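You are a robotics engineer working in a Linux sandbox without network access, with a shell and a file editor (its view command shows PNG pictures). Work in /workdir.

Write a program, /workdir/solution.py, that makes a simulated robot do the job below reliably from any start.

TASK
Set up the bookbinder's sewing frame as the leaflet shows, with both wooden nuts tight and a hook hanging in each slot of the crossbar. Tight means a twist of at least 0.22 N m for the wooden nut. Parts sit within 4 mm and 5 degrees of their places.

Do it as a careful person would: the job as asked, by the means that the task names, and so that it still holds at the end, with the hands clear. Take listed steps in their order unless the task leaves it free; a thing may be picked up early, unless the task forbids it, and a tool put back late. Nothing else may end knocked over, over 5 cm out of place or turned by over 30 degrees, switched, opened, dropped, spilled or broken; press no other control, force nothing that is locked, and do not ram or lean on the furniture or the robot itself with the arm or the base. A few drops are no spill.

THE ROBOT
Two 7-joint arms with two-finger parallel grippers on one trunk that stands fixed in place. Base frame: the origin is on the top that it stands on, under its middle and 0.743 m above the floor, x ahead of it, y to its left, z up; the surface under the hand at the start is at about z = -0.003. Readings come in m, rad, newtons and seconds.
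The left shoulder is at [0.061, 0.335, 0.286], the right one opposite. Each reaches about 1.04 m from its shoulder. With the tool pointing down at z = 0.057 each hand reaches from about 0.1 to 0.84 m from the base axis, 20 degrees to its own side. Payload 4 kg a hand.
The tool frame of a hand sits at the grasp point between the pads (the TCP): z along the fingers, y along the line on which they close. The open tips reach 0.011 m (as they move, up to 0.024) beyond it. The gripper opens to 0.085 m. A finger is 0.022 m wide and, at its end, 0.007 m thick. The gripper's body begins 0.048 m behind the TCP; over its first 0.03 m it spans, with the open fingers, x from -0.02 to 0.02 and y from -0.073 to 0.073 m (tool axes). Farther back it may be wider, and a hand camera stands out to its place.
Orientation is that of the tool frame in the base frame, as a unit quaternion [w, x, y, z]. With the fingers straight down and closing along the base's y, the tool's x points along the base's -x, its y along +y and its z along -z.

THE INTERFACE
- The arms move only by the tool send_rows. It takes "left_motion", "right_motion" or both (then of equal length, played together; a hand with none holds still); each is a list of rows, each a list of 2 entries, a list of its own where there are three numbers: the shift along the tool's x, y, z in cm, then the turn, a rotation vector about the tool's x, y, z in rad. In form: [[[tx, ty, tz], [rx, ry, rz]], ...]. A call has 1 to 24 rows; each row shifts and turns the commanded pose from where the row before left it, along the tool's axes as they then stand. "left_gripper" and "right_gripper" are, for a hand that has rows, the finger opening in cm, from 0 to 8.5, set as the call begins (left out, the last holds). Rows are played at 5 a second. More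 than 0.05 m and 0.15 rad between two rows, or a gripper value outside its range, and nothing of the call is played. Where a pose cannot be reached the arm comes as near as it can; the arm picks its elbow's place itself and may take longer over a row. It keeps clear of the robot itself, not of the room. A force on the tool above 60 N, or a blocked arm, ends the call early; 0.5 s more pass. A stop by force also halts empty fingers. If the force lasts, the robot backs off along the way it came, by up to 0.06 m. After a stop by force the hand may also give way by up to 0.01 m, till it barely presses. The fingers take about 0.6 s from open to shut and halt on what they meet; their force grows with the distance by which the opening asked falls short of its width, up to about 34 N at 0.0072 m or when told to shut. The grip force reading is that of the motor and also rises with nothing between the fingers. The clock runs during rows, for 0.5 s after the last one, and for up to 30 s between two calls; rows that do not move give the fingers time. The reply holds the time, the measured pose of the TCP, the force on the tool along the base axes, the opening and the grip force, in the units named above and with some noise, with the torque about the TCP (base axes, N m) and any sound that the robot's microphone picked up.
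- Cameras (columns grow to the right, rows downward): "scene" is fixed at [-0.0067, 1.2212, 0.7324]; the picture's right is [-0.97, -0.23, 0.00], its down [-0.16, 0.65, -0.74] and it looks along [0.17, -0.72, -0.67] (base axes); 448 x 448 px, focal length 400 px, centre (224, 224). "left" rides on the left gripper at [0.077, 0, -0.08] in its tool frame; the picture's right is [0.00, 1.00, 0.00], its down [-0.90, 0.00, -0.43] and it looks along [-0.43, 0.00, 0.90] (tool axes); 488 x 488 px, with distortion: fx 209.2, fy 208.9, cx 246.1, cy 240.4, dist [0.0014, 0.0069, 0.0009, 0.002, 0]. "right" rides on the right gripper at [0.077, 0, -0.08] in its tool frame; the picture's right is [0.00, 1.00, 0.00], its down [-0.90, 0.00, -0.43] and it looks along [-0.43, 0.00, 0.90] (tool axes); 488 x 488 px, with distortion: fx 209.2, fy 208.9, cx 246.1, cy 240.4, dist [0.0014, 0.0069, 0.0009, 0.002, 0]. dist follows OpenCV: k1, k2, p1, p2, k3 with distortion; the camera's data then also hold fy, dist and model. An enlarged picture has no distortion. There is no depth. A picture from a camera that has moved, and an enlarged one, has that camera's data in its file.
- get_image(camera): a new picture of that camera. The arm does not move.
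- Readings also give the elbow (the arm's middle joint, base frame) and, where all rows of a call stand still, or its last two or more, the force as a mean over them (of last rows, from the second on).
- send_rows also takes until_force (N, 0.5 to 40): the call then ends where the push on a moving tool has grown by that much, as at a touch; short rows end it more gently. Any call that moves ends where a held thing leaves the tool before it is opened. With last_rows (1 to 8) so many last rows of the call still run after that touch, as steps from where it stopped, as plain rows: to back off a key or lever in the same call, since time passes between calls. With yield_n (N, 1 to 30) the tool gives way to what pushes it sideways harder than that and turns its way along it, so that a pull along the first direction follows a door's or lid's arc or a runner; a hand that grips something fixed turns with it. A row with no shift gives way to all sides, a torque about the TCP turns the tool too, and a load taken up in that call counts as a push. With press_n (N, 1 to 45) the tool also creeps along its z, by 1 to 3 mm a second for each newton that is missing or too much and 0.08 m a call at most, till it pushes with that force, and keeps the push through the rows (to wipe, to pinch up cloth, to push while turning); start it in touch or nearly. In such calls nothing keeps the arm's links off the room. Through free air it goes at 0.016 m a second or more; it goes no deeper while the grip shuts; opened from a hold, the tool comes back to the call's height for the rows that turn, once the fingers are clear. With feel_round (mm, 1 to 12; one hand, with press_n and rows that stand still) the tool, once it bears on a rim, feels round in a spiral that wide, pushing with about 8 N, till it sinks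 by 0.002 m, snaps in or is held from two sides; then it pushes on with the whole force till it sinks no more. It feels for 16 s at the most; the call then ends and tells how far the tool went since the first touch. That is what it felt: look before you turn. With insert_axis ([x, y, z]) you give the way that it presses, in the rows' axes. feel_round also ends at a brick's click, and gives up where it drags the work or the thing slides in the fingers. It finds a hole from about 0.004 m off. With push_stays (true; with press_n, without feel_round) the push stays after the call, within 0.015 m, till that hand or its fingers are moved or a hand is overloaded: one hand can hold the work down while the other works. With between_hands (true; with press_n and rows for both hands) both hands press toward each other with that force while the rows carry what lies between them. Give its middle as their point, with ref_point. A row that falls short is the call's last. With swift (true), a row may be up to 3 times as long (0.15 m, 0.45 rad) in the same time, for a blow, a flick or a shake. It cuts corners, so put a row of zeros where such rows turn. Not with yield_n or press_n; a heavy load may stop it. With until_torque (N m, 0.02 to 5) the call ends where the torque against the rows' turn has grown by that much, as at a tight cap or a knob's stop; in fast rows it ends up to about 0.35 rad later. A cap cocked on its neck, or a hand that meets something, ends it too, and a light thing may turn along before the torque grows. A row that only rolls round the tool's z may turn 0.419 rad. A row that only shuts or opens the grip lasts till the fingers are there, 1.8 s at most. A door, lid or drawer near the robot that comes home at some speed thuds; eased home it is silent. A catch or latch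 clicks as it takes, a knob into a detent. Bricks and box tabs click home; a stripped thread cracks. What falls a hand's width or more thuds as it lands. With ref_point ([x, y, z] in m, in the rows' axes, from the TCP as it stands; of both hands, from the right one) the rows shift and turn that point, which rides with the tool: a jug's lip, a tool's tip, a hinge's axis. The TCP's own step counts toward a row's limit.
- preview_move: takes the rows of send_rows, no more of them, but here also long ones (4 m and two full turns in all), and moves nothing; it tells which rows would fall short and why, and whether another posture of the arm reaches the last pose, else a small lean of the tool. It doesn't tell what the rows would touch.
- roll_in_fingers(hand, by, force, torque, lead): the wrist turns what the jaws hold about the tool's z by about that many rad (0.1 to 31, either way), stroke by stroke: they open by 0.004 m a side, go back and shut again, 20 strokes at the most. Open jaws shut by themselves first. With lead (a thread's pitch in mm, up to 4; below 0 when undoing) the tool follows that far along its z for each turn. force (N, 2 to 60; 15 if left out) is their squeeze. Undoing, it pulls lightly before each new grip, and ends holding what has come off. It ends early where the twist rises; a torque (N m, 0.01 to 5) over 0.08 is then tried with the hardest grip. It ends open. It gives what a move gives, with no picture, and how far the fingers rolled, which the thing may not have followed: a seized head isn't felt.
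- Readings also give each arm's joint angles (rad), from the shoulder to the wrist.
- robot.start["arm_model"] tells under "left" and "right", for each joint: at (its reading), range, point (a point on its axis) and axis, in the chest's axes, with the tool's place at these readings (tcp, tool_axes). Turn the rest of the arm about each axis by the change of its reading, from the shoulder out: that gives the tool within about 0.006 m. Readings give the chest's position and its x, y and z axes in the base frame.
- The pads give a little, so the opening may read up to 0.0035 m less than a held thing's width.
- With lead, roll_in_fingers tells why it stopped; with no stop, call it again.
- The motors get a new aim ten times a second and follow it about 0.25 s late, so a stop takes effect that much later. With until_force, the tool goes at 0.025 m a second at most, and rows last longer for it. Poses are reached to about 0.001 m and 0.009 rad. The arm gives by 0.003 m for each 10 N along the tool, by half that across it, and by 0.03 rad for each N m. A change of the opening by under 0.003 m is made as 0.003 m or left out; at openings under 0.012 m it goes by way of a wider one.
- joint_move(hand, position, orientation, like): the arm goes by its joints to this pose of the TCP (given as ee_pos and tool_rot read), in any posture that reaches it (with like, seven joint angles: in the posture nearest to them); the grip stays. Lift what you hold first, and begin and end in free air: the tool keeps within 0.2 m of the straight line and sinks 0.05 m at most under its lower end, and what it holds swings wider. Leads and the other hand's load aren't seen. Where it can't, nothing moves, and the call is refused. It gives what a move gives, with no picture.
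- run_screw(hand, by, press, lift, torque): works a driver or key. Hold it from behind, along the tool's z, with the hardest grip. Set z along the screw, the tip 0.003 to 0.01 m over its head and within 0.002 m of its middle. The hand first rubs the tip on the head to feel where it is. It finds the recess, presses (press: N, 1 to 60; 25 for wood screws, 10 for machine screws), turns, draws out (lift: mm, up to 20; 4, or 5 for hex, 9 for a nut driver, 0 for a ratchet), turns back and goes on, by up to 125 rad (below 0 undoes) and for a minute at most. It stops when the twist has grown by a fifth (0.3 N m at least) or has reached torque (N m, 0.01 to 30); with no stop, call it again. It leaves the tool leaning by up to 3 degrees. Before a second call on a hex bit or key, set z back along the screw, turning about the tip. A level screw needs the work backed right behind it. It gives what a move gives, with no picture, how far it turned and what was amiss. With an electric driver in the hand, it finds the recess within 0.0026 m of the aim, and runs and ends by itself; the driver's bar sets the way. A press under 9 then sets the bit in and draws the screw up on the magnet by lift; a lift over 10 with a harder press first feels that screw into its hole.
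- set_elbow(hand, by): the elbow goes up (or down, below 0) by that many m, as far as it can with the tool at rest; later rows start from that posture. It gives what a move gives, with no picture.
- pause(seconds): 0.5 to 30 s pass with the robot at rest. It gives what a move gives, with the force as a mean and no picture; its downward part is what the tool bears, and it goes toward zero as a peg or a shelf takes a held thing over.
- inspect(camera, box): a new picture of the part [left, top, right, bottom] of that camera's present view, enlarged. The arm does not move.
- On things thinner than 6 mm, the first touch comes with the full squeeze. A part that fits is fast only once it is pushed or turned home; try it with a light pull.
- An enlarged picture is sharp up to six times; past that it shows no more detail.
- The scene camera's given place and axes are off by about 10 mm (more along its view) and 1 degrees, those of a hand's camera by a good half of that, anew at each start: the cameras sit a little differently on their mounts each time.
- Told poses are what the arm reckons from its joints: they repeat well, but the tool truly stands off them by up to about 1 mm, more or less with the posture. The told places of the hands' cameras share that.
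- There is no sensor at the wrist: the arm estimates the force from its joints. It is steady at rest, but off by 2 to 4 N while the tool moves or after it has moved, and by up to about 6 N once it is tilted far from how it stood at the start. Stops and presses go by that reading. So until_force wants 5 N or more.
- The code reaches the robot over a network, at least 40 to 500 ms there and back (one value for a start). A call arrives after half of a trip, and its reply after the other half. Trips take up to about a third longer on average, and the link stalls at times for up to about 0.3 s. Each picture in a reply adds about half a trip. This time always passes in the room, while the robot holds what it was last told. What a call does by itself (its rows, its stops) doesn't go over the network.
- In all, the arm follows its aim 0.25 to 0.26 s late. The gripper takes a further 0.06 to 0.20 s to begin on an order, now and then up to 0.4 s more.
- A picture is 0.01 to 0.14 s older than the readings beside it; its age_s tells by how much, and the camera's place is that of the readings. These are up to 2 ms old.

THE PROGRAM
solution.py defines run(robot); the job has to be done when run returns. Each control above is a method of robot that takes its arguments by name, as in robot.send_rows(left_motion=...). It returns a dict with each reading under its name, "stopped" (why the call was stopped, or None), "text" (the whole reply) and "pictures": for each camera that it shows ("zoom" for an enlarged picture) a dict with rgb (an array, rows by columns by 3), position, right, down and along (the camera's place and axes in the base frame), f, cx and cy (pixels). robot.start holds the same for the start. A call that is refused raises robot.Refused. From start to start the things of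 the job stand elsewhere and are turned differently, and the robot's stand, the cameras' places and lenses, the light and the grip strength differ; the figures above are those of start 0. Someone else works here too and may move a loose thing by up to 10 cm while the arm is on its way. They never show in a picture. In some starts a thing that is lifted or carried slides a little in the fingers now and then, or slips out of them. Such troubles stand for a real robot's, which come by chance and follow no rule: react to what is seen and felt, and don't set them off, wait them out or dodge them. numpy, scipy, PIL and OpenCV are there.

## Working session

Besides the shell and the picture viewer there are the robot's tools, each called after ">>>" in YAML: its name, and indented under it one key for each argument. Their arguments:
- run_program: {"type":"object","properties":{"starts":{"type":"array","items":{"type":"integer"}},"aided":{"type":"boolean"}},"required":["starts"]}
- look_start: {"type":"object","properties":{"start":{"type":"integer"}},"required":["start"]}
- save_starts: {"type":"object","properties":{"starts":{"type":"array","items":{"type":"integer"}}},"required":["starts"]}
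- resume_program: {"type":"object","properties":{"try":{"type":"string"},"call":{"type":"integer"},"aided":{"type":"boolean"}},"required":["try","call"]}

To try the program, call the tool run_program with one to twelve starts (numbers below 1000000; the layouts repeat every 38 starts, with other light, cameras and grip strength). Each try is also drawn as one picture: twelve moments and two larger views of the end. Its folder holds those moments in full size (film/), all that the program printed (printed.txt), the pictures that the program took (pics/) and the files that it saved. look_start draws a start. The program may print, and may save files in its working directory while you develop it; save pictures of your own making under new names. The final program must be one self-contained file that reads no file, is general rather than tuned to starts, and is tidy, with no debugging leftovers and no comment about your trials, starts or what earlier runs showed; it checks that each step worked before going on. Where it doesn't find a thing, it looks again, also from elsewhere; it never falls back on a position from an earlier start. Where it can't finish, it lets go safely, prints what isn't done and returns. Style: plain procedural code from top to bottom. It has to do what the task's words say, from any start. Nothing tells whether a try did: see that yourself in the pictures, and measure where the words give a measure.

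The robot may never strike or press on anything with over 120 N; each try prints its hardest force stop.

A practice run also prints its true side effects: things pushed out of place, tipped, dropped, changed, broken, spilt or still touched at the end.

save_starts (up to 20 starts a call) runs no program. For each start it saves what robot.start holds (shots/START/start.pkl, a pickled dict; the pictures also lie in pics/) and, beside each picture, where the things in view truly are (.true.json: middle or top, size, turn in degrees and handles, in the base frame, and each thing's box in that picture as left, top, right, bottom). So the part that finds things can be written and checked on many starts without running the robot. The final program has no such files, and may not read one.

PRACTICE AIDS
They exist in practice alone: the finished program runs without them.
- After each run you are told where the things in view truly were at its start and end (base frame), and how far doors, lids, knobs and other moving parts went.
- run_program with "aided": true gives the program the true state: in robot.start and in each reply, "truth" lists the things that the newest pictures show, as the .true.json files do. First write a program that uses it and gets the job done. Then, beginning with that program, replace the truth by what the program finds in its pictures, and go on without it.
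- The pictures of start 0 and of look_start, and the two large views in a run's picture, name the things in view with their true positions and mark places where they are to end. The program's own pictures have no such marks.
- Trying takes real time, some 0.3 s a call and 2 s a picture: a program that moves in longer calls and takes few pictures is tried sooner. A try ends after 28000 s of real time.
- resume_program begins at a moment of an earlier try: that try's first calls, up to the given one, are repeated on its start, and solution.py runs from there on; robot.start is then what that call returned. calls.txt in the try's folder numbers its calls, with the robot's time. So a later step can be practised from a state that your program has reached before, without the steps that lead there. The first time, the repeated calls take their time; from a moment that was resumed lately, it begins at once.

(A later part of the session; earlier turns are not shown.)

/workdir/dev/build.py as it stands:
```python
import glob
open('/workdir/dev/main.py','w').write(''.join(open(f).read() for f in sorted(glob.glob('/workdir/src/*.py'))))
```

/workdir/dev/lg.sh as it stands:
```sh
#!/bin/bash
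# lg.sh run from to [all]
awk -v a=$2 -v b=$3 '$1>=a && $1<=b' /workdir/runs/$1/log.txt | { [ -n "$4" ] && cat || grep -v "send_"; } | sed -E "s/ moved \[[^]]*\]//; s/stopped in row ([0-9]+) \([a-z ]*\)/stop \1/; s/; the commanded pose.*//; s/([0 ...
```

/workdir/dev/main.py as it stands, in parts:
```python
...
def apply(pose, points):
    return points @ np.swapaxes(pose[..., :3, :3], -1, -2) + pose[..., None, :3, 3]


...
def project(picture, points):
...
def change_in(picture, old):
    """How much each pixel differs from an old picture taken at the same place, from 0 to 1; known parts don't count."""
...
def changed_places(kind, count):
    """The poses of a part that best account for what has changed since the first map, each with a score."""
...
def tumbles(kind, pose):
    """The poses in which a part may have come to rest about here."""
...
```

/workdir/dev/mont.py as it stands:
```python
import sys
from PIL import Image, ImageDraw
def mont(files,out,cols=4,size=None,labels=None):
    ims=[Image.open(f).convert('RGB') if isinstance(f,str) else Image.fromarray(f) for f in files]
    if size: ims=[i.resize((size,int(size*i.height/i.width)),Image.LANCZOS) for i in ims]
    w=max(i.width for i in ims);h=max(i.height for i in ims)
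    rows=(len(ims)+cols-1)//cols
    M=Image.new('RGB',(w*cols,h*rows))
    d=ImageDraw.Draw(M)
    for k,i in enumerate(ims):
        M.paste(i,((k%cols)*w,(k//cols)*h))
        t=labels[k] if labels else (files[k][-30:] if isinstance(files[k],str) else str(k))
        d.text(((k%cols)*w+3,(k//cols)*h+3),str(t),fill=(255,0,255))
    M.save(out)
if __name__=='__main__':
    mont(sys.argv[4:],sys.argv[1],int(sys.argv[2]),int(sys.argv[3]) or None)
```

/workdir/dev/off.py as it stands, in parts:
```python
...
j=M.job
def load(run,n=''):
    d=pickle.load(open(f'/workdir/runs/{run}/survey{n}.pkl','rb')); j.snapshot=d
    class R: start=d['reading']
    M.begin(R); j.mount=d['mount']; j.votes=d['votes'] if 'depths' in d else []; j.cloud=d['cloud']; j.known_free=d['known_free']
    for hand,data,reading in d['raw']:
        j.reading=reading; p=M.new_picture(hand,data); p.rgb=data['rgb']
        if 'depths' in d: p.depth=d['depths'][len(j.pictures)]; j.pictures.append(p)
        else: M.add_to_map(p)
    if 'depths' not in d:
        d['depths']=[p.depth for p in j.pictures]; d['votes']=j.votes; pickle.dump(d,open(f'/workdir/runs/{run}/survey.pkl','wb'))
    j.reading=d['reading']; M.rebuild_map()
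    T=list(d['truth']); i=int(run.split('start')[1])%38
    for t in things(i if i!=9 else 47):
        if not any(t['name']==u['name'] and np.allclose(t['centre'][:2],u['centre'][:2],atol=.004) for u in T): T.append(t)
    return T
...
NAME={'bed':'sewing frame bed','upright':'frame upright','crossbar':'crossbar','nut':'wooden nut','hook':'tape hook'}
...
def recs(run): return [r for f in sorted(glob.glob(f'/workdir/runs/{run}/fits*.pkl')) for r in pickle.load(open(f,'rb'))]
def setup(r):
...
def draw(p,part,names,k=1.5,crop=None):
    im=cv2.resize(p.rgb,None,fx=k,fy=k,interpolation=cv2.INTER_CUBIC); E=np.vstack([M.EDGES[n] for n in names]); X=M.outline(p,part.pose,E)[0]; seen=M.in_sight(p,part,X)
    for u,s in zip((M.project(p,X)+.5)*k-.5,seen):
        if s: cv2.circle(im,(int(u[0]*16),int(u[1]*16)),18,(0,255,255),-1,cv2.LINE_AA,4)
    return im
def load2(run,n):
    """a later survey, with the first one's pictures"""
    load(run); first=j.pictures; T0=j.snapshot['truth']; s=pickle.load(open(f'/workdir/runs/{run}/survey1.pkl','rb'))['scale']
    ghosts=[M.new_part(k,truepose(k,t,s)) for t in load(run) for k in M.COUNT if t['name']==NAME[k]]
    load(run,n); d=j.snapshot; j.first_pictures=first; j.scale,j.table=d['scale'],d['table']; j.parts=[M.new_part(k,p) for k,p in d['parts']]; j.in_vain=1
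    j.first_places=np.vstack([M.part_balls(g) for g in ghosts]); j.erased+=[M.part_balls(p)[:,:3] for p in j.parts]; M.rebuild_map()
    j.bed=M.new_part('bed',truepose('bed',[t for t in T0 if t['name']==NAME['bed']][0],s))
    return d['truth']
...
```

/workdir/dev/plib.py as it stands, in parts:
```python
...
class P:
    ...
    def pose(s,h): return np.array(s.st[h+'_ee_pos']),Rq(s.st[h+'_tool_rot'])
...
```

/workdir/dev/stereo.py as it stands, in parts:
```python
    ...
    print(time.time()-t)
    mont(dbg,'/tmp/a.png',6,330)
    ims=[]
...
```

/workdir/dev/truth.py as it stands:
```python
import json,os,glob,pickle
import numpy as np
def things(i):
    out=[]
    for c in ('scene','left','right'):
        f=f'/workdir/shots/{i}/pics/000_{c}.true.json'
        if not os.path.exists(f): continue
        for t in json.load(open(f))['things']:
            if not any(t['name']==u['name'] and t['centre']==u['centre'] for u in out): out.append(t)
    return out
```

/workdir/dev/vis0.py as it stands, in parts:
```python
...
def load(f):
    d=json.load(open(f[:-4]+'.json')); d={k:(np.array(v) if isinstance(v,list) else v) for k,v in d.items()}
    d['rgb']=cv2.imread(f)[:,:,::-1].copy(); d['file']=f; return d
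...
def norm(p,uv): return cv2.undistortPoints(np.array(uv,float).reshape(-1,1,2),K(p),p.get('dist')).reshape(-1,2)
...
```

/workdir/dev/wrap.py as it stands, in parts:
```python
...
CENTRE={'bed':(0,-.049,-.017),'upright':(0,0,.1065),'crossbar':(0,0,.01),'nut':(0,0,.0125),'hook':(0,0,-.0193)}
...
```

>>> run_program:
  starts: [168,169,170,171,172,173,174,175,176,177,178,179]
  aided: true

```text
start 168: the program ran to its end; ended at 1592 s after 869 calls; force stops 0; side effects: none; picture: runs/044_start168/film.png
truly, at the start (base frame, m): sewing frame bed middle [0.502, 0.363, 0.009], turned -132.0 degrees; frame upright middle [0.384, 0.496, 0.092], turned 162.0 degrees; frame upright middle [0.66, 0.773, 0.092], turned -160.0 degrees; crossbar middle [0.678, 0.506, 0.003], turned -45.0 degrees; tape hook middle [0.267, 0.221, 0.046], turned -149.0 degrees; tape hook middle [0.223, 0.194, 0.046], turned -149.0 degrees; tape hook middle [0.18, 0.168, 0.046], turned -149.0 degrees; wooden nut middle [0.819, 0.71, 0.005], turned -94.0 degrees; wooden nut middle [0.683, 0.619, 0.005], turned -133.0 degrees; letter o type middle [0.212, -0.031, 0.011], turned -134.0 degrees; letter a type middle [0.175, 0.004, 0.011], turned -134.0 degrees; letter p type middle [0.181, -0.064, 0.011], turned -134.0 degrees; hook stand middle [0.223, 0.194, 0.028], turned -149.0 degrees; letter e type middle [0.144, -0.029, 0.011], turned -134.0 degrees; letter r type middle [0.15, -0.097, 0.011], turned -134.0 degrees; letter g type middle [0.113, -0.062, 0.011], turned -134.0 degrees
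truly, at the end (base frame, m): sewing frame bed middle [0.502, 0.362, 0.009], turned -132.0 degrees; frame upright middle [0.62, 0.424, 0.099], turned -133.0 degrees; frame upright middle [0.452, 0.238, 0.099], turned -133.0 degrees; crossbar middle [0.536, 0.331, 0.173], turned -132.0 degrees; tape hook middle [0.497, 0.288, 0.164], turned -133.0 degrees; tape hook middle [0.538, 0.331, 0.164], turned -132.0 degrees; tape hook middle [0.575, 0.372, 0.164], turned -132.0 degrees; wooden nut middle [0.452, 0.238, 0.194], turned -37.0 degrees; wooden nut middle [0.62, 0.424, 0.194], turned -125.0 degrees
Trouble: the nut slipped out of the fingers

start 169: the program ran to its end; ended at 3743 s after 1134 calls; force stops 0; side effects: none; picture: runs/044_start169/film.png
truly, at the start (base frame, m): sewing frame bed middle [0.318, -0.156, 0.01], turned 1.0 degrees; frame upright middle [0.218, 0.345, 0.105], turned 152.0 degrees; frame upright middle [0.231, 0.152, 0.105], turned 163.0 degrees; crossbar middle [0.243, 0.022, 0.002], turned -179.0 degrees; tape hook middle [0.349, -0.338, 0.052], turned -89.0 degrees; tape hook middle [0.35, -0.397, 0.052], turned -89.0 degrees; tape hook middle [0.35, -0.456, 0.052], turned -89.0 degrees; wooden nut middle [0.471, 0.182, 0.005], turned 75.0 degrees; wooden nut middle [0.103, 0.202, 0.005], turned -171.0 degrees; letter o type middle [0.367, -0.542, 0.009], turned -89.0 degrees; letter p type middle [0.367, -0.586, 0.009], turned -89.0 degrees; letter r type middle [0.368, -0.63, 0.009], turned -89.0 degrees; letter a type middle [0.317, -0.542, 0.009], turned -89.0 degrees; letter e type middle [0.318, -0.586, 0.009], turned -89.0 degrees; letter g type middle [0.318, -0.63, 0.009], turned -89.0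 degrees; letter t type middle [0.368, -0.674, 0.009], turned -89.0 degrees
truly, at the end (base frame, m): sewing frame bed middle [0.318, -0.156, 0.01], turned 1.0 degrees; frame upright middle [0.231, 0.152, 0.105], turned 163.0 degrees; crossbar middle [0.243, 0.022, 0.002], turned -179.0 degrees; tape hook middle [0.349, -0.338, 0.052], turned -89.0 degrees; tape hook middle [0.35, -0.397, 0.052], turned -89.0 degrees; tape hook middle [0.35, -0.456, 0.052], turned -89.0 degrees; wooden nut middle [0.471, 0.182, 0.005], turned 75.0 degrees; wooden nut middle [0.103, 0.202, 0.005], turned -171.0 degrees; manuscript tray middle [0.297, 0.834, 0.007], turned -89.0 degrees; upright stand middle [0.328, 0.285, 0.009], turned -89.0 degrees; book middle [0.632, 0.364, 0.029], turned -88.0 degrees; book middle [0.632, 0.364, 0.004], turned -92.0 degrees
Trouble: the upright slipped out of the fingers
Trouble: one upright is not to be seen
Trouble: one upright is not to be seen
Trouble: one upright is not to be seen
Trouble: one upright is not to be seen
Trouble: one upright is not to be seen
Trouble: one upright is not to be seen
Trouble: one upright is not to be seen
Trouble: one upright is not to be seen
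Trouble: one upright is not to be seen
Trouble: one upright is not to be seen
stopped by the wrapper

start 170: the program ran to its end; ended at 1970 s after 951 calls; force stops 0; side effects: none; picture: runs/044_start170/film.png
truly, at the start (base frame, m): sewing frame bed middle [0.361, 0.371, 0.015], turned -77.0 degrees; frame upright middle [0.432, 0.715, 0.098], turned -166.0 degrees; frame upright middle [0.131, 0.703, 0.098], turned 75.0 degrees; crossbar middle [0.436, 0.599, 0.008], turned 7.0 degrees; tape hook middle [0.195, 0.094, 0.052], turned -87.0 degrees; tape hook middle [0.198, 0.042, 0.052], turned -87.0 degrees; tape hook middle [0.201, -0.009, 0.052], turned -87.0 degrees; wooden nut middle [0.148, 0.429, 0.01], turned -64.0 degrees; wooden nut middle [0.089, 0.617, 0.01], turned 7.0 degrees; leaflet middle [0.625, 0.325, 0.131], turned -94.0 degrees; letter o type middle [0.348, -0.093, 0.018], turned -90.0 degrees; hook stand middle [0.198, 0.042, 0.034], turned -87.0 degrees; letter a type middle [0.292, -0.093, 0.018], turned -90.0 degrees; letter p type middle [0.348, -0.142, 0.018], turned -90.0 degrees; letter e type middle [0.292, -0.142, 0.018], turned -90.0 degrees; letter r type middle [0.348, -0.191, 0.018], turned -90.0 degrees
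truly, at the end (base frame, m): sewing frame bed middle [0.361, 0.37, 0.015], turned -77.0 degrees; frame upright middle [0.436, 0.258, 0.105], turned -168.0 degrees; frame upright middle [0.378, 0.504, 0.105], turned 102.0 degrees; crossbar middle [0.407, 0.38, 0.18], turned -77.0 degrees; tape hook middle [0.394, 0.436, 0.171], turned -76.0 degrees; tape hook middle [0.42, 0.323, 0.171], turned -77.0 degrees; tape hook middle [0.408, 0.38, 0.171], turned -76.0 degrees; wooden nut middle [0.378, 0.504, 0.201], turned 155.0 degrees; wooden nut middle [0.436, 0.258, 0.201], turned -89.0 degrees; letter y type middle [0.349, -0.289, 0.018], turned -90.0 degrees; letter t type middle [0.348, -0.24, 0.018], turned -90.0 degrees; letter l type middle [0.293, -0.289, 0.018], turned -90.0 degrees; letter h type middle [0.293, -0.24, 0.018], turned -90.0 degrees; letter r type middle [0.348, -0.191, 0.018], turned -90.0 degrees; letter g type middle [0.293, -0.191, 0.018], turned -90.0 degrees; type case middle [0.32, -0.191, 0.005], turned -90.0 degrees
Trouble: the hook slipped out of the fingers

start 171: the program ran to its end; ended at 1599 s after 912 calls; force stops 0; side effects: none; picture: runs/044_start171/film.png
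truly, at the start (base frame, m): sewing frame bed middle [0.358, 0.407, 0.006], turned 96.0 degrees; frame upright middle [0.33, 0.93, 0.09], turned 26.0 degrees; frame upright middle [0.15, 0.547, 0.09], turned 104.0 degrees; crossbar middle [0.46, 0.643, -0.001], turned -7.0 degrees; tape hook middle [0.163, 0.236, 0.043], turned -99.0 degrees; tape hook middle [0.154, 0.184, 0.043], turned -99.0 degrees; tape hook middle [0.146, 0.133, 0.043], turned -99.0 degrees; wooden nut middle [0.261, 0.693, 0.002], turned 168.0 degrees; wooden nut middle [0.203, 0.764, 0.002], turned 111.0 degrees; letter o type middle [0.359, -0.052, 0.008], turned -95.0 degrees; letter a type middle [0.305, -0.047, 0.008], turned -95.0 degrees; letter p type middle [0.355, -0.099, 0.008], turned -95.0 degrees; letter e type middle [0.301, -0.095, 0.008], turned -95.0 degrees; letter r type middle [0.351, -0.147, 0.008], turned -95.0 degrees; letter g type middle [0.298, -0.142, 0.008], turned -95.0 degrees; type case middle [0.324, -0.145, -0.004], turned -95.0 degrees
truly, at the end (base frame, m): sewing frame bed middle [0.358, 0.407, 0.006], turned 96.0 degrees; frame upright middle [0.297, 0.529, 0.098], turned 6.0 degrees; frame upright middle [0.325, 0.275, 0.098], turned 95.0 degrees; crossbar middle [0.312, 0.402, 0.173], turned -84.0 degrees; tape hook middle [0.318, 0.344, 0.164], turned 97.0 degrees; tape hook middle [0.305, 0.462, 0.164], turned 96.0 degrees; tape hook middle [0.311, 0.402, 0.164], turned 96.0 degrees; wooden nut middle [0.297, 0.529, 0.195], turned 148.0 degrees; wooden nut middle [0.325, 0.275, 0.195], turned 45.0 degrees; letter y type middle [0.344, -0.242, 0.008], turned -95.0 degrees; letter l type middle [0.29, -0.237, 0.008], turned -95.0 degrees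; steel chase middle [0.299, -0.393, -0.001], turned -95.0 degrees; leaflet middle [0.612, -0.419, 0.127], turned -95.0 degrees; letter t type middle [0.347, -0.194, 0.008], turned -95.0 degrees; letter h type middle [0.294, -0.19, 0.008], turned -95.0 degrees
Trouble: the nut slipped out of the fingers
Trouble: the hook slipped out of the fingers

start 172: the program ran to its end; ended at 1538 s after 859 calls; force stops 0; side effects: none; picture: runs/044_start172/film.png
truly, at the start (base frame, m): sewing frame bed middle [0.332, 0.199, 0.01], turned 151.0 degrees; frame upright middle [0.488, 0.629, 0.094], turned 134.0 degrees; frame upright middle [0.338, 0.548, 0.094], turned 170.0 degrees; crossbar middle [0.468, 0.369, 0.003], turned -54.0 degrees; tape hook middle [0.232, -0.012, 0.047], turned -164.0 degrees; tape hook middle [0.182, -0.026, 0.047], turned -164.0 degrees; tape hook middle [0.132, -0.04, 0.047], turned -164.0 degrees; wooden nut middle [0.692, 0.228, 0.005], turned 108.0 degrees; wooden nut middle [0.663, 0.598, 0.005], turned 170.0 degrees; leaflet middle [0.572, -0.051, 0.132], turned -136.0 degrees; hook stand middle [0.182, -0.026, 0.03], turned -164.0 degrees; upright stand middle [0.649, 0.436, 0.009], turned 43.0 degrees
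truly, at the end (base frame, m): sewing frame bed middle [0.332, 0.199, 0.01], turned 151.0 degrees; frame upright middle [0.197, 0.22, 0.102], turned 150.0 degrees; frame upright middle [0.421, 0.096, 0.102], turned 150.0 degrees; crossbar middle [0.308, 0.157, 0.178], turned -29.0 degrees; tape hook middle [0.309, 0.157, 0.169], turned 149.0 degrees; tape hook middle [0.257, 0.186, 0.169], turned 151.0 degrees; tape hook middle [0.362, 0.128, 0.169], turned 149.0 degrees; wooden nut middle [0.42, 0.096, 0.199], turned -176.0 degrees; wooden nut middle [0.197, 0.22, 0.199], turned 161.0 degrees
Trouble: the nut slipped out of the fingers

start 173: the program ran to its end; ended at 1334 s after 871 calls; force stops 0; side effects: none; picture: runs/044_start173/film.png
truly, at the start (base frame, m): sewing frame bed middle [0.24, 0.075, 0.011], turned -27.0 degrees; frame upright middle [0.423, 0.16, 0.1], turned 53.0 degrees; frame upright middle [0.466, 0.456, 0.1], turned 46.0 degrees; crossbar middle [0.43, 0.258, 0.004], turned -38.0 degrees; tape hook middle [0.093, -0.101, 0.051], turned -129.0 degrees; tape hook middle [0.059, -0.144, 0.051], turned -129.0 degrees; tape hook middle [0.024, -0.186, 0.051], turned -129.0 degrees; wooden nut middle [0.592, 0.254, 0.007], turned 85.0 degrees; wooden nut middle [0.389, 0.546, 0.007], turned -114.0 degrees; leaflet middle [0.551, -0.066, 0.124], turned -137.0 degrees; upright stand middle [0.506, 0.36, 0.029], turned -133.0 degrees
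truly, at the end (base frame, m): sewing frame bed middle [0.24, 0.075, 0.011], turned -27.0 degrees; frame upright middle [0.144, 0.181, 0.108], turned 62.0 degrees; frame upright middle [0.382, 0.058, 0.108], turned 62.0 degrees; crossbar middle [0.263, 0.119, 0.187], turned -27.0 degrees; tape hook middle [0.263, 0.119, 0.178], turned -26.0 degrees; tape hook middle [0.319, 0.091, 0.178], turned -26.0 degrees; tape hook middle [0.207, 0.149, 0.178], turned -28.0 degrees; wooden nut middle [0.144, 0.181, 0.21], turned -14.0 degrees; wooden nut middle [0.382, 0.058, 0.21], turned 122.0 degrees; leaflet middle [0.551, -0.066, 0.124], turned -137.0 degrees

start 174: the program ran to its end; ended at 1613 s after 845 calls; force stops 0; side effects: none; picture: runs/044_start174/film.png
truly, at the start (base frame, m): sewing frame bed middle [0.458, 0.401, 0.015], turned -27.0 degrees; frame upright middle [0.497, 0.676, 0.105], turned 151.0 degrees; frame upright middle [0.737, 0.565, 0.105], turned -94.0 degrees; crossbar middle [0.624, 0.497, 0.008], turned -43.0 degrees; tape hook middle [0.245, 0.205, 0.055], turned -118.0 degrees; tape hook middle [0.219, 0.157, 0.055], turned -118.0 degrees; tape hook middle [0.193, 0.108, 0.055], turned -118.0 degrees; wooden nut middle [0.476, 0.761, 0.011], turned 84.0 degrees; wooden nut middle [0.58, 0.731, 0.011], turned -5.0 degrees; hook stand middle [0.219, 0.157, 0.036], turned -118.0 degrees; letter o type middle [0.167, -0.031, 0.016], turned -130.0 degrees; leaflet middle [0.704, 0.15, 0.131], turned -129.0 degrees; type case middle [0.087, -0.085, 0.004], turned -130.0 degrees; letter g type middle [0.067, -0.068, 0.016], turned -130.0 degrees; letter t type middle [0.077, -0.138, 0.016], turned -130.0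 degrees; letter h type middle [0.037, -0.104, 0.016], turned -130.0 degrees
truly, at the end (base frame, m): sewing frame bed middle [0.458, 0.401, 0.015], turned -27.0 degrees; frame upright middle [0.359, 0.507, 0.113], turned 153.0 degrees; frame upright middle [0.602, 0.386, 0.113], turned -118.0 degrees; crossbar middle [0.48, 0.447, 0.193], turned -26.0 degrees; tape hook middle [0.481, 0.447, 0.184], turned -26.0 degrees; tape hook middle [0.535, 0.418, 0.184], turned -26.0 degrees; tape hook middle [0.424, 0.475, 0.184], turned -28.0 degrees; wooden nut middle [0.359, 0.507, 0.216], turned -45.0 degrees; wooden nut middle [0.602, 0.386, 0.216], turned -149.0 degrees

start 175: the program ran to its end; ended at 1744 s after 948 calls; force stops 0; side effects: none; picture: runs/044_start175/film.png
truly, at the start (base frame, m): sewing frame bed middle [0.444, 0.312, 0.01], turned -67.0 degrees; frame upright middle [0.48, 0.541, 0.095], turned 14.0 degrees; frame upright middle [0.591, 0.524, 0.095], turned -121.0 degrees; crossbar middle [0.655, 0.369, 0.003], turned -47.0 degrees; tape hook middle [0.237, 0.169, 0.048], turned -136.0 degrees; tape hook middle [0.199, 0.133, 0.048], turned -136.0 degrees; tape hook middle [0.161, 0.096, 0.048], turned -136.0 degrees; wooden nut middle [0.621, 0.62, 0.006], turned -162.0 degrees; wooden nut middle [0.727, 0.392, 0.006], turned -167.0 degrees; leaflet middle [0.608, -0.003, 0.117], turned -130.0 degrees; hook stand middle [0.199, 0.133, 0.03], turned -136.0 degrees; letter o type middle [0.167, -0.073, 0.012], turned -134.0 degrees; letter a type middle [0.128, -0.035, 0.012], turned -134.0 degrees; letter p type middle [0.133, -0.107, 0.012], turned -134.0 degrees; letter e type middle [0.095,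 -0.069, 0.012], turned -134.0 degrees; letter r type middle [0.1, -0.141, 0.012], turned -134.0 degrees
truly, at the end (base frame, m): sewing frame bed middle [0.444, 0.312, 0.01], turned -67.0 degrees; frame upright middle [0.438, 0.449, 0.103], turned 22.0 degrees; frame upright middle [0.538, 0.212, 0.103], turned -158.0 degrees; crossbar middle [0.487, 0.33, 0.179], turned -67.0 degrees; tape hook middle [0.51, 0.276, 0.17], turned -67.0 degrees; tape hook middle [0.464, 0.386, 0.17], turned -67.0 degrees; tape hook middle [0.488, 0.331, 0.17], turned -66.0 degrees; wooden nut middle [0.538, 0.212, 0.201], turned 21.0 degrees; wooden nut middle [0.438, 0.449, 0.201], turned 14.0 degrees

start 176: the program ran to its end; ended at 1524 s after 811 calls; force stops 0; side effects: none; picture: runs/044_start176/film.png
truly, at the start (base frame, m): sewing frame bed middle [0.387, 0.381, 0.008], turned -19.0 degrees; frame upright middle [0.625, 0.729, 0.099], turned 115.0 degrees; frame upright middle [0.815, 0.609, 0.099], turned -87.0 degrees; crossbar middle [0.598, 0.483, 0.001], turned -42.0 degrees; tape hook middle [0.266, 0.156, 0.049], turned -110.0 degrees; tape hook middle [0.247, 0.103, 0.049], turned -110.0 degrees; tape hook middle [0.228, 0.05, 0.049], turned -110.0 degrees; wooden nut middle [0.418, 0.779, 0.004], turned 23.0 degrees; wooden nut middle [0.709, 0.514, 0.004], turned -4.0 degrees; leaflet middle [0.539, 0.079, 0.114], turned -129.0 degrees; upright stand middle [0.648, 0.599, 0.007], turned -129.0 degrees; hook stand middle [0.247, 0.103, 0.03], turned -110.0 degrees; letter o type middle [0.151, -0.063, 0.008], turned -129.0 degrees; letter a type middle [0.112, -0.031, 0.008], turned -129.0 degrees; letter p type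 middle [0.123, -0.097, 0.008], turned -129.0 degrees
truly, at the end (base frame, m): sewing frame bed middle [0.387, 0.381, 0.008], turned -19.0 degrees; frame upright middle [0.273, 0.474, 0.107], turned 70.0 degrees; frame upright middle [0.534, 0.384, 0.107], turned -110.0 degrees; crossbar middle [0.403, 0.43, 0.189], turned -19.0 degrees; tape hook middle [0.402, 0.43, 0.179], turned -19.0 degrees; tape hook middle [0.463, 0.41, 0.179], turned -19.0 degrees; tape hook middle [0.343, 0.45, 0.179], turned -20.0 degrees; wooden nut middle [0.273, 0.474, 0.212], turned 122.0 degrees; wooden nut middle [0.534, 0.384, 0.212], turned 96.0 degrees
Trouble: the nut is not where it was

start 177: the program ran to its end; ended at 1653 s after 965 calls; force stops 0; side effects: none; picture: runs/044_start177/film.png
truly, at the start (base frame, m): sewing frame bed middle [0.342, 0.255, 0.013], turned -155.0 degrees; frame upright middle [0.292, 0.707, 0.101], turned 107.0 degrees; frame upright middle [0.127, 0.682, 0.101], turned 101.0 degrees; crossbar middle [0.376, 0.489, 0.006], turned 2.0 degrees; tape hook middle [0.24, 0.008, 0.052], turned -109.0 degrees; tape hook middle [0.223, -0.043, 0.052], turned -109.0 degrees; tape hook middle [0.205, -0.094, 0.052], turned -109.0 degrees; wooden nut middle [0.128, 0.576, 0.009], turned -122.0 degrees; wooden nut middle [0.225, 0.643, 0.009], turned -176.0 degrees; hook stand middle [0.223, -0.043, 0.034], turned -109.0 degrees; upright stand middle [0.351, 0.63, 0.012], turned -95.0 degrees; letter o type middle [0.311, -0.195, 0.014], turned -95.0 degrees; letter a type middle [0.261, -0.191, 0.014], turned -95.0 degrees; leaflet middle [0.658, 0.255, 0.139], turned -94.0 degrees; letter p type middle [0.307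, -0.239, 0.014], turned -95.0 degrees; letter e type middle [0.257, -0.235, 0.014], turned -95.0 degrees
truly, at the end (base frame, m): sewing frame bed middle [0.342, 0.255, 0.013], turned -155.0 degrees; frame upright middle [0.242, 0.154, 0.109], turned 24.0 degrees; frame upright middle [0.483, 0.267, 0.109], turned 115.0 degrees; crossbar middle [0.362, 0.21, 0.188], turned 25.0 degrees; tape hook middle [0.307, 0.183, 0.178], turned -155.0 degrees; tape hook middle [0.361, 0.208, 0.178], turned -155.0 degrees; tape hook middle [0.418, 0.235, 0.178], turned -155.0 degrees; wooden nut middle [0.242, 0.154, 0.21], turned 75.0 degrees; wooden nut middle [0.483, 0.267, 0.21], turned 2.0 degrees; leaflet middle [0.565, -0.557, 0.139], turned -95.0 degrees
Trouble: the fingers met something on their way to the crossbar
Trouble: the crossbar is not where it was

start 178: the program ran to its end; ended at 1590 s after 887 calls; force stops 0; side effects: none; picture: runs/044_start178/film.png
truly, at the start (base frame, m): sewing frame bed middle [0.318, 0.217, 0.008], turned -4.0 degrees; frame upright middle [0.289, 0.368, 0.104], turned 148.0 degrees; frame upright middle [0.425, 0.356, 0.104], turned 109.0 degrees; crossbar middle [0.357, 0.443, 0.001], turned -9.0 degrees; tape hook middle [0.178, 0.012, 0.051], turned -118.0 degrees; tape hook middle [0.151, -0.04, 0.051], turned -118.0 degrees; tape hook middle [0.124, -0.092, 0.051], turned -118.0 degrees; wooden nut middle [0.185, 0.615, 0.004], turned -40.0 degrees; wooden nut middle [0.216, 0.538, 0.004], turned -83.0 degrees; leaflet middle [0.649, 0.178, 0.125], turned -87.0 degrees; upright stand middle [0.366, 0.579, 0.007], turned -94.0 degrees; book middle [0.675, 0.636, 0.028], turned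 -93.0 degrees; book middle [0.675, 0.636, 0.003], turned -97.0 degrees; hook stand middle [0.151, -0.04, 0.031], turned -118.0 degrees; letter o type middle [0.344, -0.247, 0.007], turned -94.0 degrees
truly, at the end (base frame, m): sewing frame bed middle [0.318, 0.217, 0.008], turned -4.0 degrees; frame upright middle [0.178, 0.282, 0.112], turned 175.0 degrees; frame upright middle [0.465, 0.26, 0.112], turned 85.0 degrees; crossbar middle [0.322, 0.27, 0.198], turned -4.0 degrees; tape hook middle [0.389, 0.264, 0.188], turned -4.0 degrees; tape hook middle [0.255, 0.276, 0.188], turned -4.0 degrees; tape hook middle [0.322, 0.269, 0.188], turned -4.0 degrees; wooden nut middle [0.465, 0.26, 0.222], turned -156.0 degrees; wooden nut middle [0.178, 0.282, 0.222], turned 142.0 degrees; leaflet middle [0.606, -0.603, 0.125], turned -94.0 degrees; letter t type middle [0.336, -0.381, 0.007], turned -94.0 degrees; letter y type middle [0.333, -0.425, 0.007], turned -94.0 degrees; letter r type middle [0.339, -0.336, 0.007], turned -94.0 degrees

start 179: the program ran to its end; ended at 1531 s after 867 calls; force stops 0; side effects: none; picture: runs/044_start179/film.png
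truly, at the start (base frame, m): sewing frame bed middle [0.32, -0.113, 0.014], turned 16.0 degrees; frame upright middle [0.351, 0.243, 0.102], turned 83.0 degrees; frame upright middle [0.071, 0.075, 0.102], turned -174.0 degrees; crossbar middle [0.305, 0.061, 0.007], turned -167.0 degrees; tape hook middle [0.371, -0.381, 0.053], turned -80.0 degrees; tape hook middle [0.381, -0.435, 0.053], turned -80.0 degrees; tape hook middle [0.39, -0.488, 0.053], turned -80.0 degrees; wooden nut middle [0.201, 0.183, 0.01], turned -160.0 degrees; wooden nut middle [0.119, 0.146, 0.01], turned -106.0 degrees; letter o type middle [0.414, -0.58, 0.014], turned -83.0 degrees; hook stand middle [0.381, -0.435, 0.035], turned -80.0 degrees; letter p type middle [0.419, -0.623, 0.014], turned -83.0 degrees; letter a type middle [0.365, -0.586, 0.014], turned -83.0 degrees; letter e type middle [0.371, -0.629, 0.014], turned -83.0 degrees; letter r type middle [0.425, -0.666, 0.014], turned -83.0 degrees; letter g type middle [0.376, -0.672, 0.014], turned -83.0 degrees
truly, at the end (base frame, m): sewing frame bed middle [0.32, -0.113, 0.014], turned 16.0 degrees; frame upright middle [0.179, -0.103, 0.11], turned 106.0 degrees; frame upright middle [0.434, -0.028, 0.11], turned -165.0 degrees; crossbar middle [0.307, -0.066, 0.189], turned -164.0 degrees; tape hook middle [0.366, -0.049, 0.179], turned 16.0 degrees; tape hook middle [0.248, -0.083, 0.179], turned 15.0 degrees; tape hook middle [0.307, -0.067, 0.179], turned 17.0 degrees; wooden nut middle [0.179, -0.103, 0.211], turned 53.0 degrees; wooden nut middle [0.434, -0.028, 0.211], turned 107.0 degrees; book middle [0.58, 0.351, 0.033], turned -82.0 degrees; book middle [0.58, 0.351, 0.009], turned -86.0 degrees
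```

```bash
cd /workdir; dev/lg.sh 044_start169 130 420 a | cut -c1-150 | head -40; python - <<'E'
import pickle,glob,numpy as np
for f in sorted(glob.glob('/workdir/runs/044_start169/survey*.pkl')):
    d=pickle.load(open(f,'rb')); print(f[-12:],[(t['centre'],t['tilt']) for t in d['truth'] if t['name']=='frame upright'])
print(pickle.load(open('/workdir/runs/044_start169/state0.pkl','rb'))['lost_at'])
E
```

```text
 228.6 stock scale 1.0704 table -7.0 bed at [ 318. -156. 11.] err [ 0.3 -0.1 1.2] yaw 0.2 tilt 0.0/0
 228.6 found crossbar at [243. 21. 3.] err [-0.3 -0.6 1. ] yaw -0.2 tilt 0.0/0
 228.6 found upright at [231. 153. 105.] err [ 0.2 0.7 -0.3] yaw 17.0 tilt 0.0/0
 228.6 found upright at [219. 345. 105.] err [ 1. -0.2 -0. ] yaw 28.0 tilt 0.0/0
 228.6 found nut at [472. 181. 6.] err [ 1. -0.8 1.5] yaw -0.0 tilt 0.0/0
 228.6 found nut at [105. 203. 5.] err [2.1 0.6 0.5] yaw 0.0 tilt 0.0/0
 228.6 found hook at [ 350. -396. 54.] err [-0.4 1. 1.6] yaw -0.6 tilt 0.0/0
 228.6 found hook at [ 349. -337. 54.] err [0.1 1.1 1.6] yaw -0.2 tilt 0.0/0
 228.6 found hook at [ 350. -455. 54.] err [-0.1 0.9 2. ] yaw -0.8 tilt 0.0/0
 228.6 > pick_up upright upright
 274.0 rest upright sup 0.85 at [218. 345. 104.] err [-0. 0.2 -1. ] yaw -0.0 tilt 0.0/0
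 279.4 send_ l {'left_gripper': 3.0985} p [0.2236, 0.3452, 0.278] F [3.2, -3.8, 2.5] M [0.54, 0.07, -0.24] w 0.0308 
 283.4 send_ l {'until_force': 7} p [0.2232, 0.3448, 0.2088] F [2.1, -2.4, 3.1] M [0.37, -0.14, 0.05] w 0.0308 
 284.9 rest upright sup 0.86 at [218. 345. 104.] err [-0.3 0.2 -1. ] yaw -0.4 tilt 0.0/0
 289.1 send_ l {'left_gripper': 0} p [0.2234, 0.3448, 0.209] F [2.1, -2.6, 3.2] M [0.4, -0.13, 0.04] w 0.0144 
 292.1 < pick_up left tilt -26
 292.1 > put_down left upright
 299.4 joint l {} p [0.2505, 0.0399, 0.3072] F [3.8, -3.8, 4.6] M [0.41, 0.06, -0.28] w 0.0 stopped (left hand): the held thing left the tool
 299.4 !! put_down the upright slipped out of the fingers state 0
 300.8 send_ l {'left_gripper': 1.6} p [0.2515, 0.0405, 0.3061] F [2.5, -3.2, 4.2] M [0.3, -0.07, -0.2] w 0.016 
 303.8 send_ l {'left_gripper': 8.5} p [0.2515, 0.0405, 0.3061] F [2.7, -3.0, 4.3] M [0.28, -0.05, -0.19] w 0.0852 
 306.2 send_ r {'right_gripper': 8.5} p [0.0251, -0.7787, 0.4195] F [0.8, -1.5, 0.1] M [0.2, -0.12, -0.07] w 0.0852 
 306.2 > seek upright
 306.2 > survey 
 372.8 suspect 1 upright 5 at [200. -34. 88.] err [17.1 -8.5 48.9] yaw -41.6 tilt 33.5/85
 372.8 suspect 1 upright 10 at [156. -63. 61.] err [-26.8 -36.7 22. ] yaw -20.3 tilt 56.0/85
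 372.8 suspect 1 upright 10 at [181. -51. 78.] err [ -2.5 -25.3 39.4] yaw -29.6 tilt 48.8/85
 372.8 > look_at upright 
 403.3 rest upright sup 0.28 at [214. -32. 106.] err [31.3 -5.9 67.3] yaw 34.9 tilt 31.4/85
 403.3 > look_at upright 
9/survey.pkl [([0.218, 0.345, 0.105], 0), ([0.231, 0.152, 0.105], 0)]
/survey1.pkl [([0.183, -0.026, 0.039], 85), ([0.231, 0.152, 0.105], 0)]
survey10.pkl [([0.183, -0.026, 0.039], 85), ([0.231, 0.152, 0.105], 0)]
/survey2.pkl [([0.183, -0.026, 0.039], 85), ([0.231, 0.152, 0.105], 0)]
/survey3.pkl [([0.183, -0.026, 0.039], 85), ([0.231, 0.152, 0.105], 0)]
/survey4.pkl [([0.183, -0.026, 0.039], 85), ([0.231, 0.152, 0.105], 0)]
/survey5.pkl [([0.183, -0.026, 0.039], 85), ([0.231, 0.152, 0.105], 0)]
/survey6.pkl [([0.183, -0.026, 0.039], 85), ([0.231, 0.152, 0.105], 0)]
/survey7.pkl [([0.183, -0.026, 0.039], 85), ([0.231, 0.152, 0.105], 0)]
/survey8.pkl [([0.183, -0.026, 0.039], 85), ([0.231, 0.152, 0.105], 0)]
/survey9.pkl [([0.183, -0.026, 0.039], 85), ([0.231, 0.152, 0.105], 0)]
[0.24466263 0.03906746]
```

View /workdir/runs/044_start169/film.png

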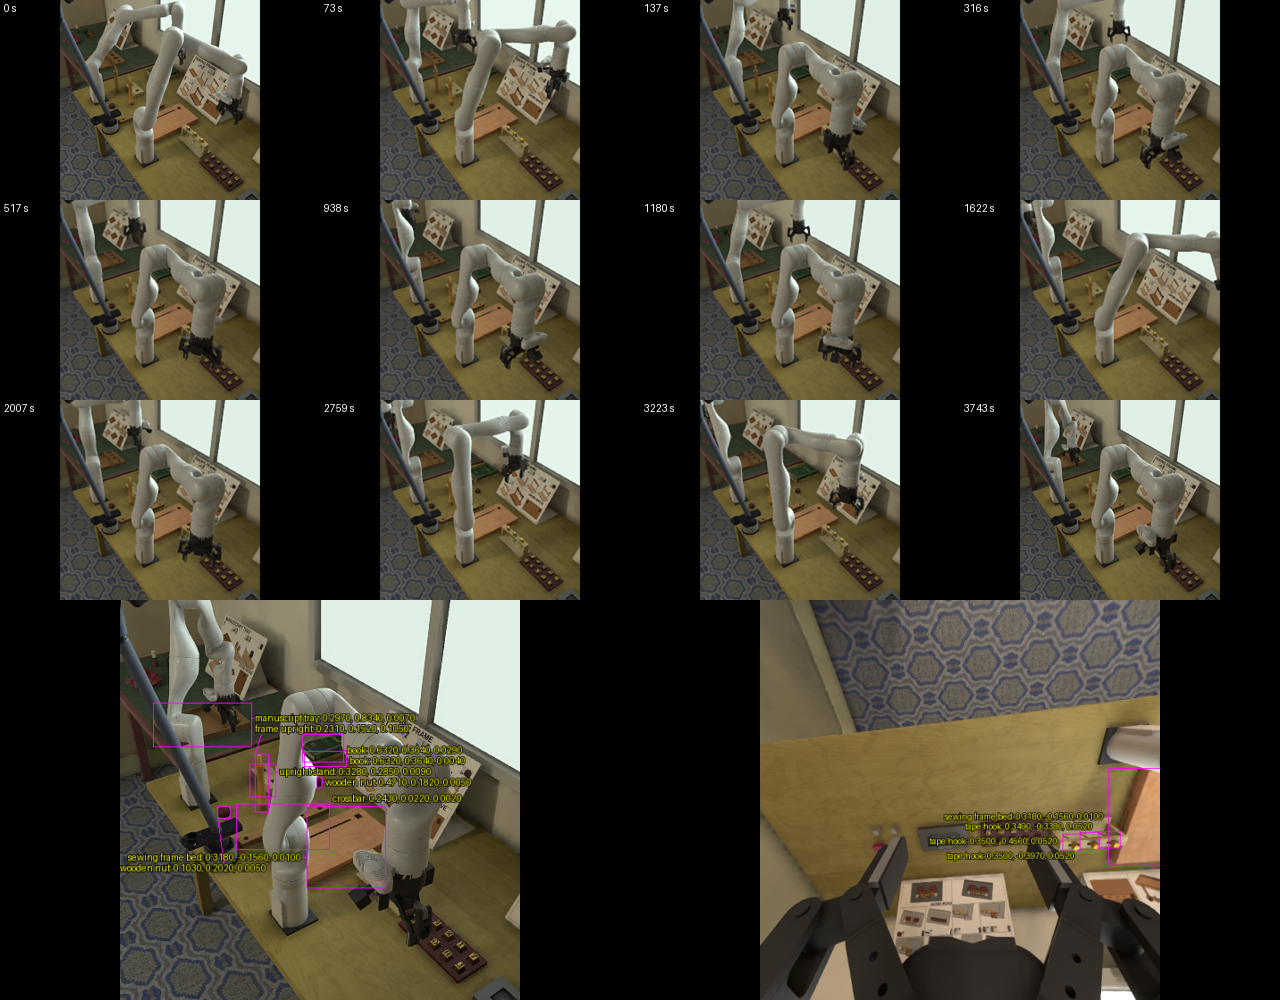

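```bash
cd /workdir/dev; grep " rest " ../runs/044_start169/log.txt | sed -E "s/ moved \[[^]]*\]//; s/  +/ /g" | cut -c1-110 | sed -n 3,16p; cat > t10.py <<'E'
from off import *
R=recs('044_start169'); ims=[]
for r in R[2:5]:
    part,pics=setup(r); part.pose=r['before']; ims.append(draw(pics[2],part,['upright'],.9))
T=load2('044_start169',1); c=np.array([.183,-.026])
for p in sorted(j.pictures,key=lambda p:np.linalg.norm(p.pose[:2,3]-c))[:3]:
    old=[o for o in j.first_pictures if np.linalg.norm(o.pose-p.pose)<.04][0]; ch=M.change_in(p,old); u=M.project(p,np.array([.183,-.026,.039])).astype(int).clip(110,378)
    crop=lambda im:cv2.resize(im[u[1]-110:u[1]+110,u[0]-55:u[0]+55],None,fx=2,fy=2)
    ims.append(np.hstack([crop(p.rgb),crop(np.uint8(np.dstack([ch*300]*3).clip(0,255)))]))
mont(ims,'/tmp/a.png',3)
E
python t10.py
```

```text
 403.3 rest upright sup 0.28 at [214. -32. 106.] err [31.3 -5.9 67.3] yaw 34.9 tilt 31.4/85
 422.6 rest upright sup 0.26 at [171. -51. 72.] err [-11.6 -25.4 33.2] yaw 18.5 tilt 52.1/85
 435.1 rest upright sup 0.28 at [193. -45. 91.] err [ 10.3 -19.2 52.3] yaw 25.9 tilt 133.7/85
 465.9 rest upright sup 0.30 at [177. 352. 112.] err [-53.5 199.6 6.5] yaw -43.2 tilt 28.8/0
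 685.4 rest upright sup 0.33 at [209. -42. 98.] err [ 26. -15.6 59.3] yaw 6.8 tilt 148.3/85
 699.5 rest upright sup 0.12 at [135. -63. 8.] err [-47.7 -37.4 -30.5] yaw -32.8 tilt 91.0/85
 712.5 rest upright sup 0.16 at [137. -71. 7.] err [-45.9 -44.7 -31.5] yaw -21.6 tilt 92.4/85
 733.2 rest upright sup 0.17 at [181. -64. 40.] err [ -1.8 -38.1 1.1] yaw -21.9 tilt 90.3/85
1079.0 rest upright sup 0.38 at [ 589. -258. 4.] err [ 406.5 -232.4 -35.2] yaw -36.4 tilt 88.8/85
1104.9 rest upright sup 0.42 at [605. 438. 14.] err [373.9 286.4 -91.1] yaw 25.3 tilt 92.4/0
1121.1 rest upright sup 0.25 at [364. -95. 6.] err [181.3 -69.1 -32.9] yaw 34.4 tilt 91.0/85
1152.1 rest upright sup 0.30 at [ 298. -631. 10.] err [ 115.5 -605.1 -29.3] yaw -27.4 tilt 92.8/85
1443.6 rest upright sup 0.24 at [164. -55. 56.] err [-18.6 -28.6 16.8] yaw 11.1 tilt 61.9/85
1466.4 rest upright sup 0.32 at [211. -35. 109.] err [27.9 -9.3 70.3] yaw -0.2 tilt 32.8/85
```

View /tmp/a.png

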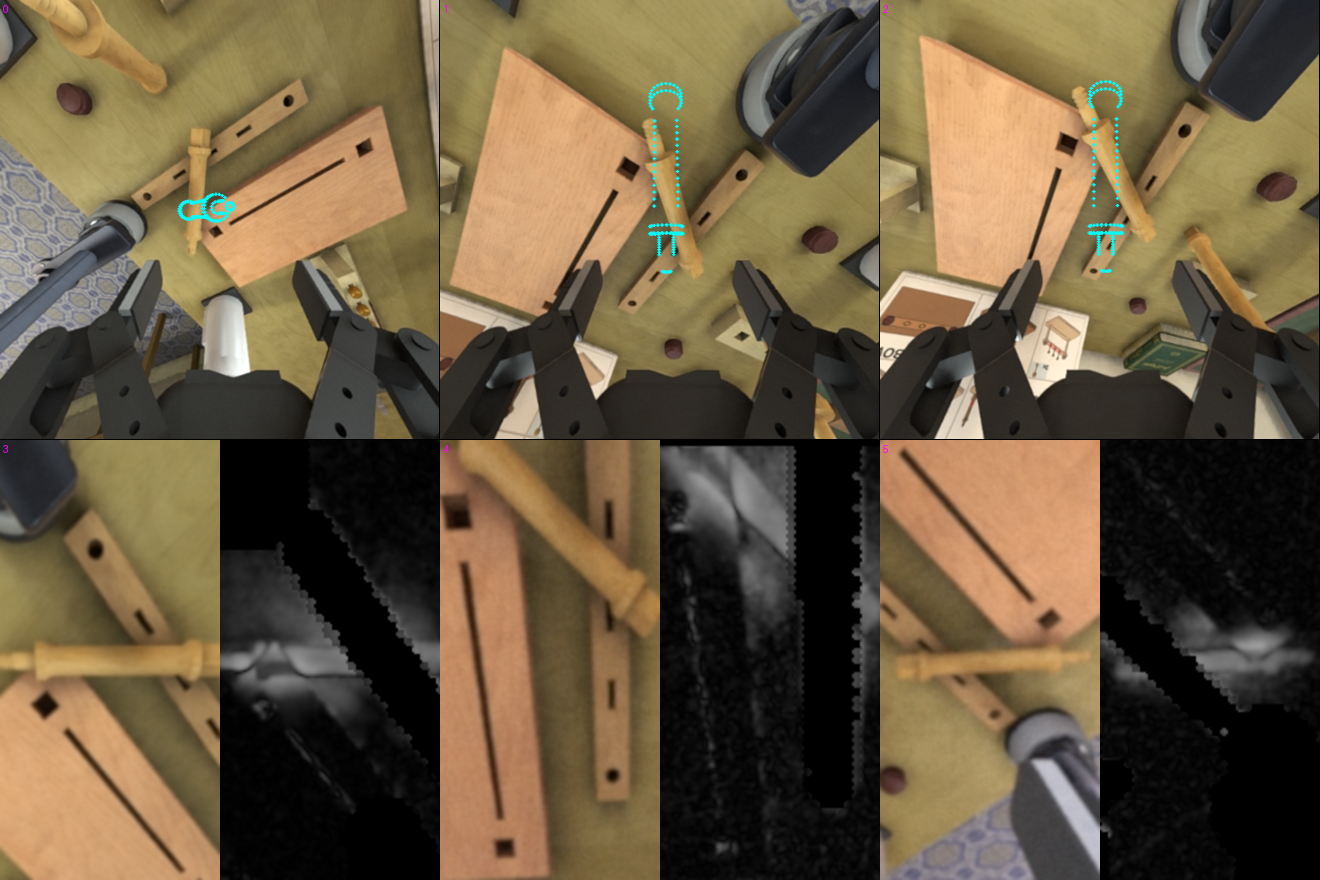

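```bash
cd /workdir/dev; cat > t11.py <<'E'
"""rank of the true part among changed_places, over all recorded searches"""
from off import *
import re,os
from multiprocessing import Pool
from wrap import CENTRE
def cases():
    out=[]
    for f in sorted(glob.glob('/workdir/runs/0[2-9]*/log.txt')):
        run=f.split('/')[3]; txt=open(f).read()
        if 'stock' not in txt or run<'026': continue
        seen=[]
        for n,kind in dict.fromkeys(re.findall(r'suspect (\d+) (\w+)',txt)):
            p=f'/workdir/runs/{run}/survey{n}.pkl'
            if not os.path.exists(p): continue
            d=pickle.load(open(p,'rb'))
            if d['reading'] is None or d['reading']['time']<float(re.search(r'(\S+) stock',txt)[1])+5: continue
            known=[M.apply(P,np.array([CENTRE[k]])*d['scale'])[0] for k,P in d['parts'] if k==kind]
            ts=[t for t in d['truth'] if t['name']==NAME[kind] and all(np.linalg.norm(c-t['centre'])>.012 for c in known+seen)]
            if len(ts)==1 and ts[0]['centre'][2]<.15: seen.append(np.array(ts[0]['centre'])); out.append((run,n,kind,ts[0]))
    return out
def one(c):
    run,n,kind,t=c; cv2.setNumThreads(1)
    try: load2(run,n)
    except Exception as e: return -1,0,0
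    t0=time.time(); S=M.changed_places(kind,4)
    for k,e in enumerate(S):
        P=e[2] if len(e)>2 else M.tumbles(kind,e[0]); C=M.apply(P,np.array([CENTRE[kind]])*j.scale)[:,0]; tilt=np.degrees(np.arccos(P[:,2,2].clip(-1,1)))
        d=np.linalg.norm(C-t['centre'],axis=1); dt=np.abs(tilt-t['tilt']); dt=np.minimum(dt,np.abs(180-tilt-t['tilt'])) if kind=='crossbar' else dt
        if ((d<(.015 if kind in M.SPINE else .018))&((dt<10)|(kind not in M.SPINE))).any(): return k,e[1],time.time()-t0
    return 9,S[0][1] if S else 0,time.time()-t0
if __name__=='__main__':
    if not os.path.exists('cases.pkl') or 'new' in sys.argv: pickle.dump(cases(),open('cases.pkl','wb'))
    C=[c for c in pickle.load(open('cases.pkl','rb')) if c[2] in sys.argv or not set(M.COUNT)&set(sys.argv)]
    R=Pool(2).map(one,C,1)
    for kind in M.COUNT:
        E=[(c,r) for c,r in zip(C,R) if c[2]==kind]
        if E: print(kind,''.join(str(r[0]) if r[0]>=0 else '-' for c,r in E),'%.0fs'%np.mean([r[2] for c,r in E]),[(c[0].replace('_start','_'),c[1],c[3]['tilt']) for c,r in E if r[0]==9])
E
export OMP_NUM_THREADS=1 OPENBLAS_NUM_THREADS=1; time timeout 575 python t11.py
```

```text
crossbar --0 1s []
upright ---3 0s []
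nut --0000 1s []
hook 00 1s []
real	0m28.524s
user	0m49.801s
sys	0m0.885s
```

```bash
cd /workdir; ls runs/*/survey*.pkl | sed 's/_start.*\/survey/ /; s/runs\///; s/.pkl//' | awk '{k=$1 ($2==""?"a":"b"); c[k]++} END{for(k in c) printf "%s:%d ",k,c[k]; print ""}' | tr ' ' '\n' | sort | tr '\n' ' '; echo; ls -la runs/044_start169/survey1.pkl; cd dev; python - <<'E' 2>&1 | tail -12
from t11 import *
for c in pickle.load(open('cases.pkl','rb'))[:3]:
    try: load2(c[0],c[1]); print(c[:3])
    except Exception as e: print(c[:3],repr(e))
E
```

```text
 014a:12 018a:4 018b:2 022a:4 022b:1 024b:4 025b:61 026b:8 044a:12 044b:17 
-rw-r--r-- 1 agent agent 8997674 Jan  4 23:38 runs/044_start169/survey1.pkl
('026_start13', '1', 'upright') FileNotFoundError(2, 'No such file or directory')
('026_start18', '1', 'nut') FileNotFoundError(2, 'No such file or directory')
('026_start19', '1', 'upright') FileNotFoundError(2, 'No such file or directory')
```

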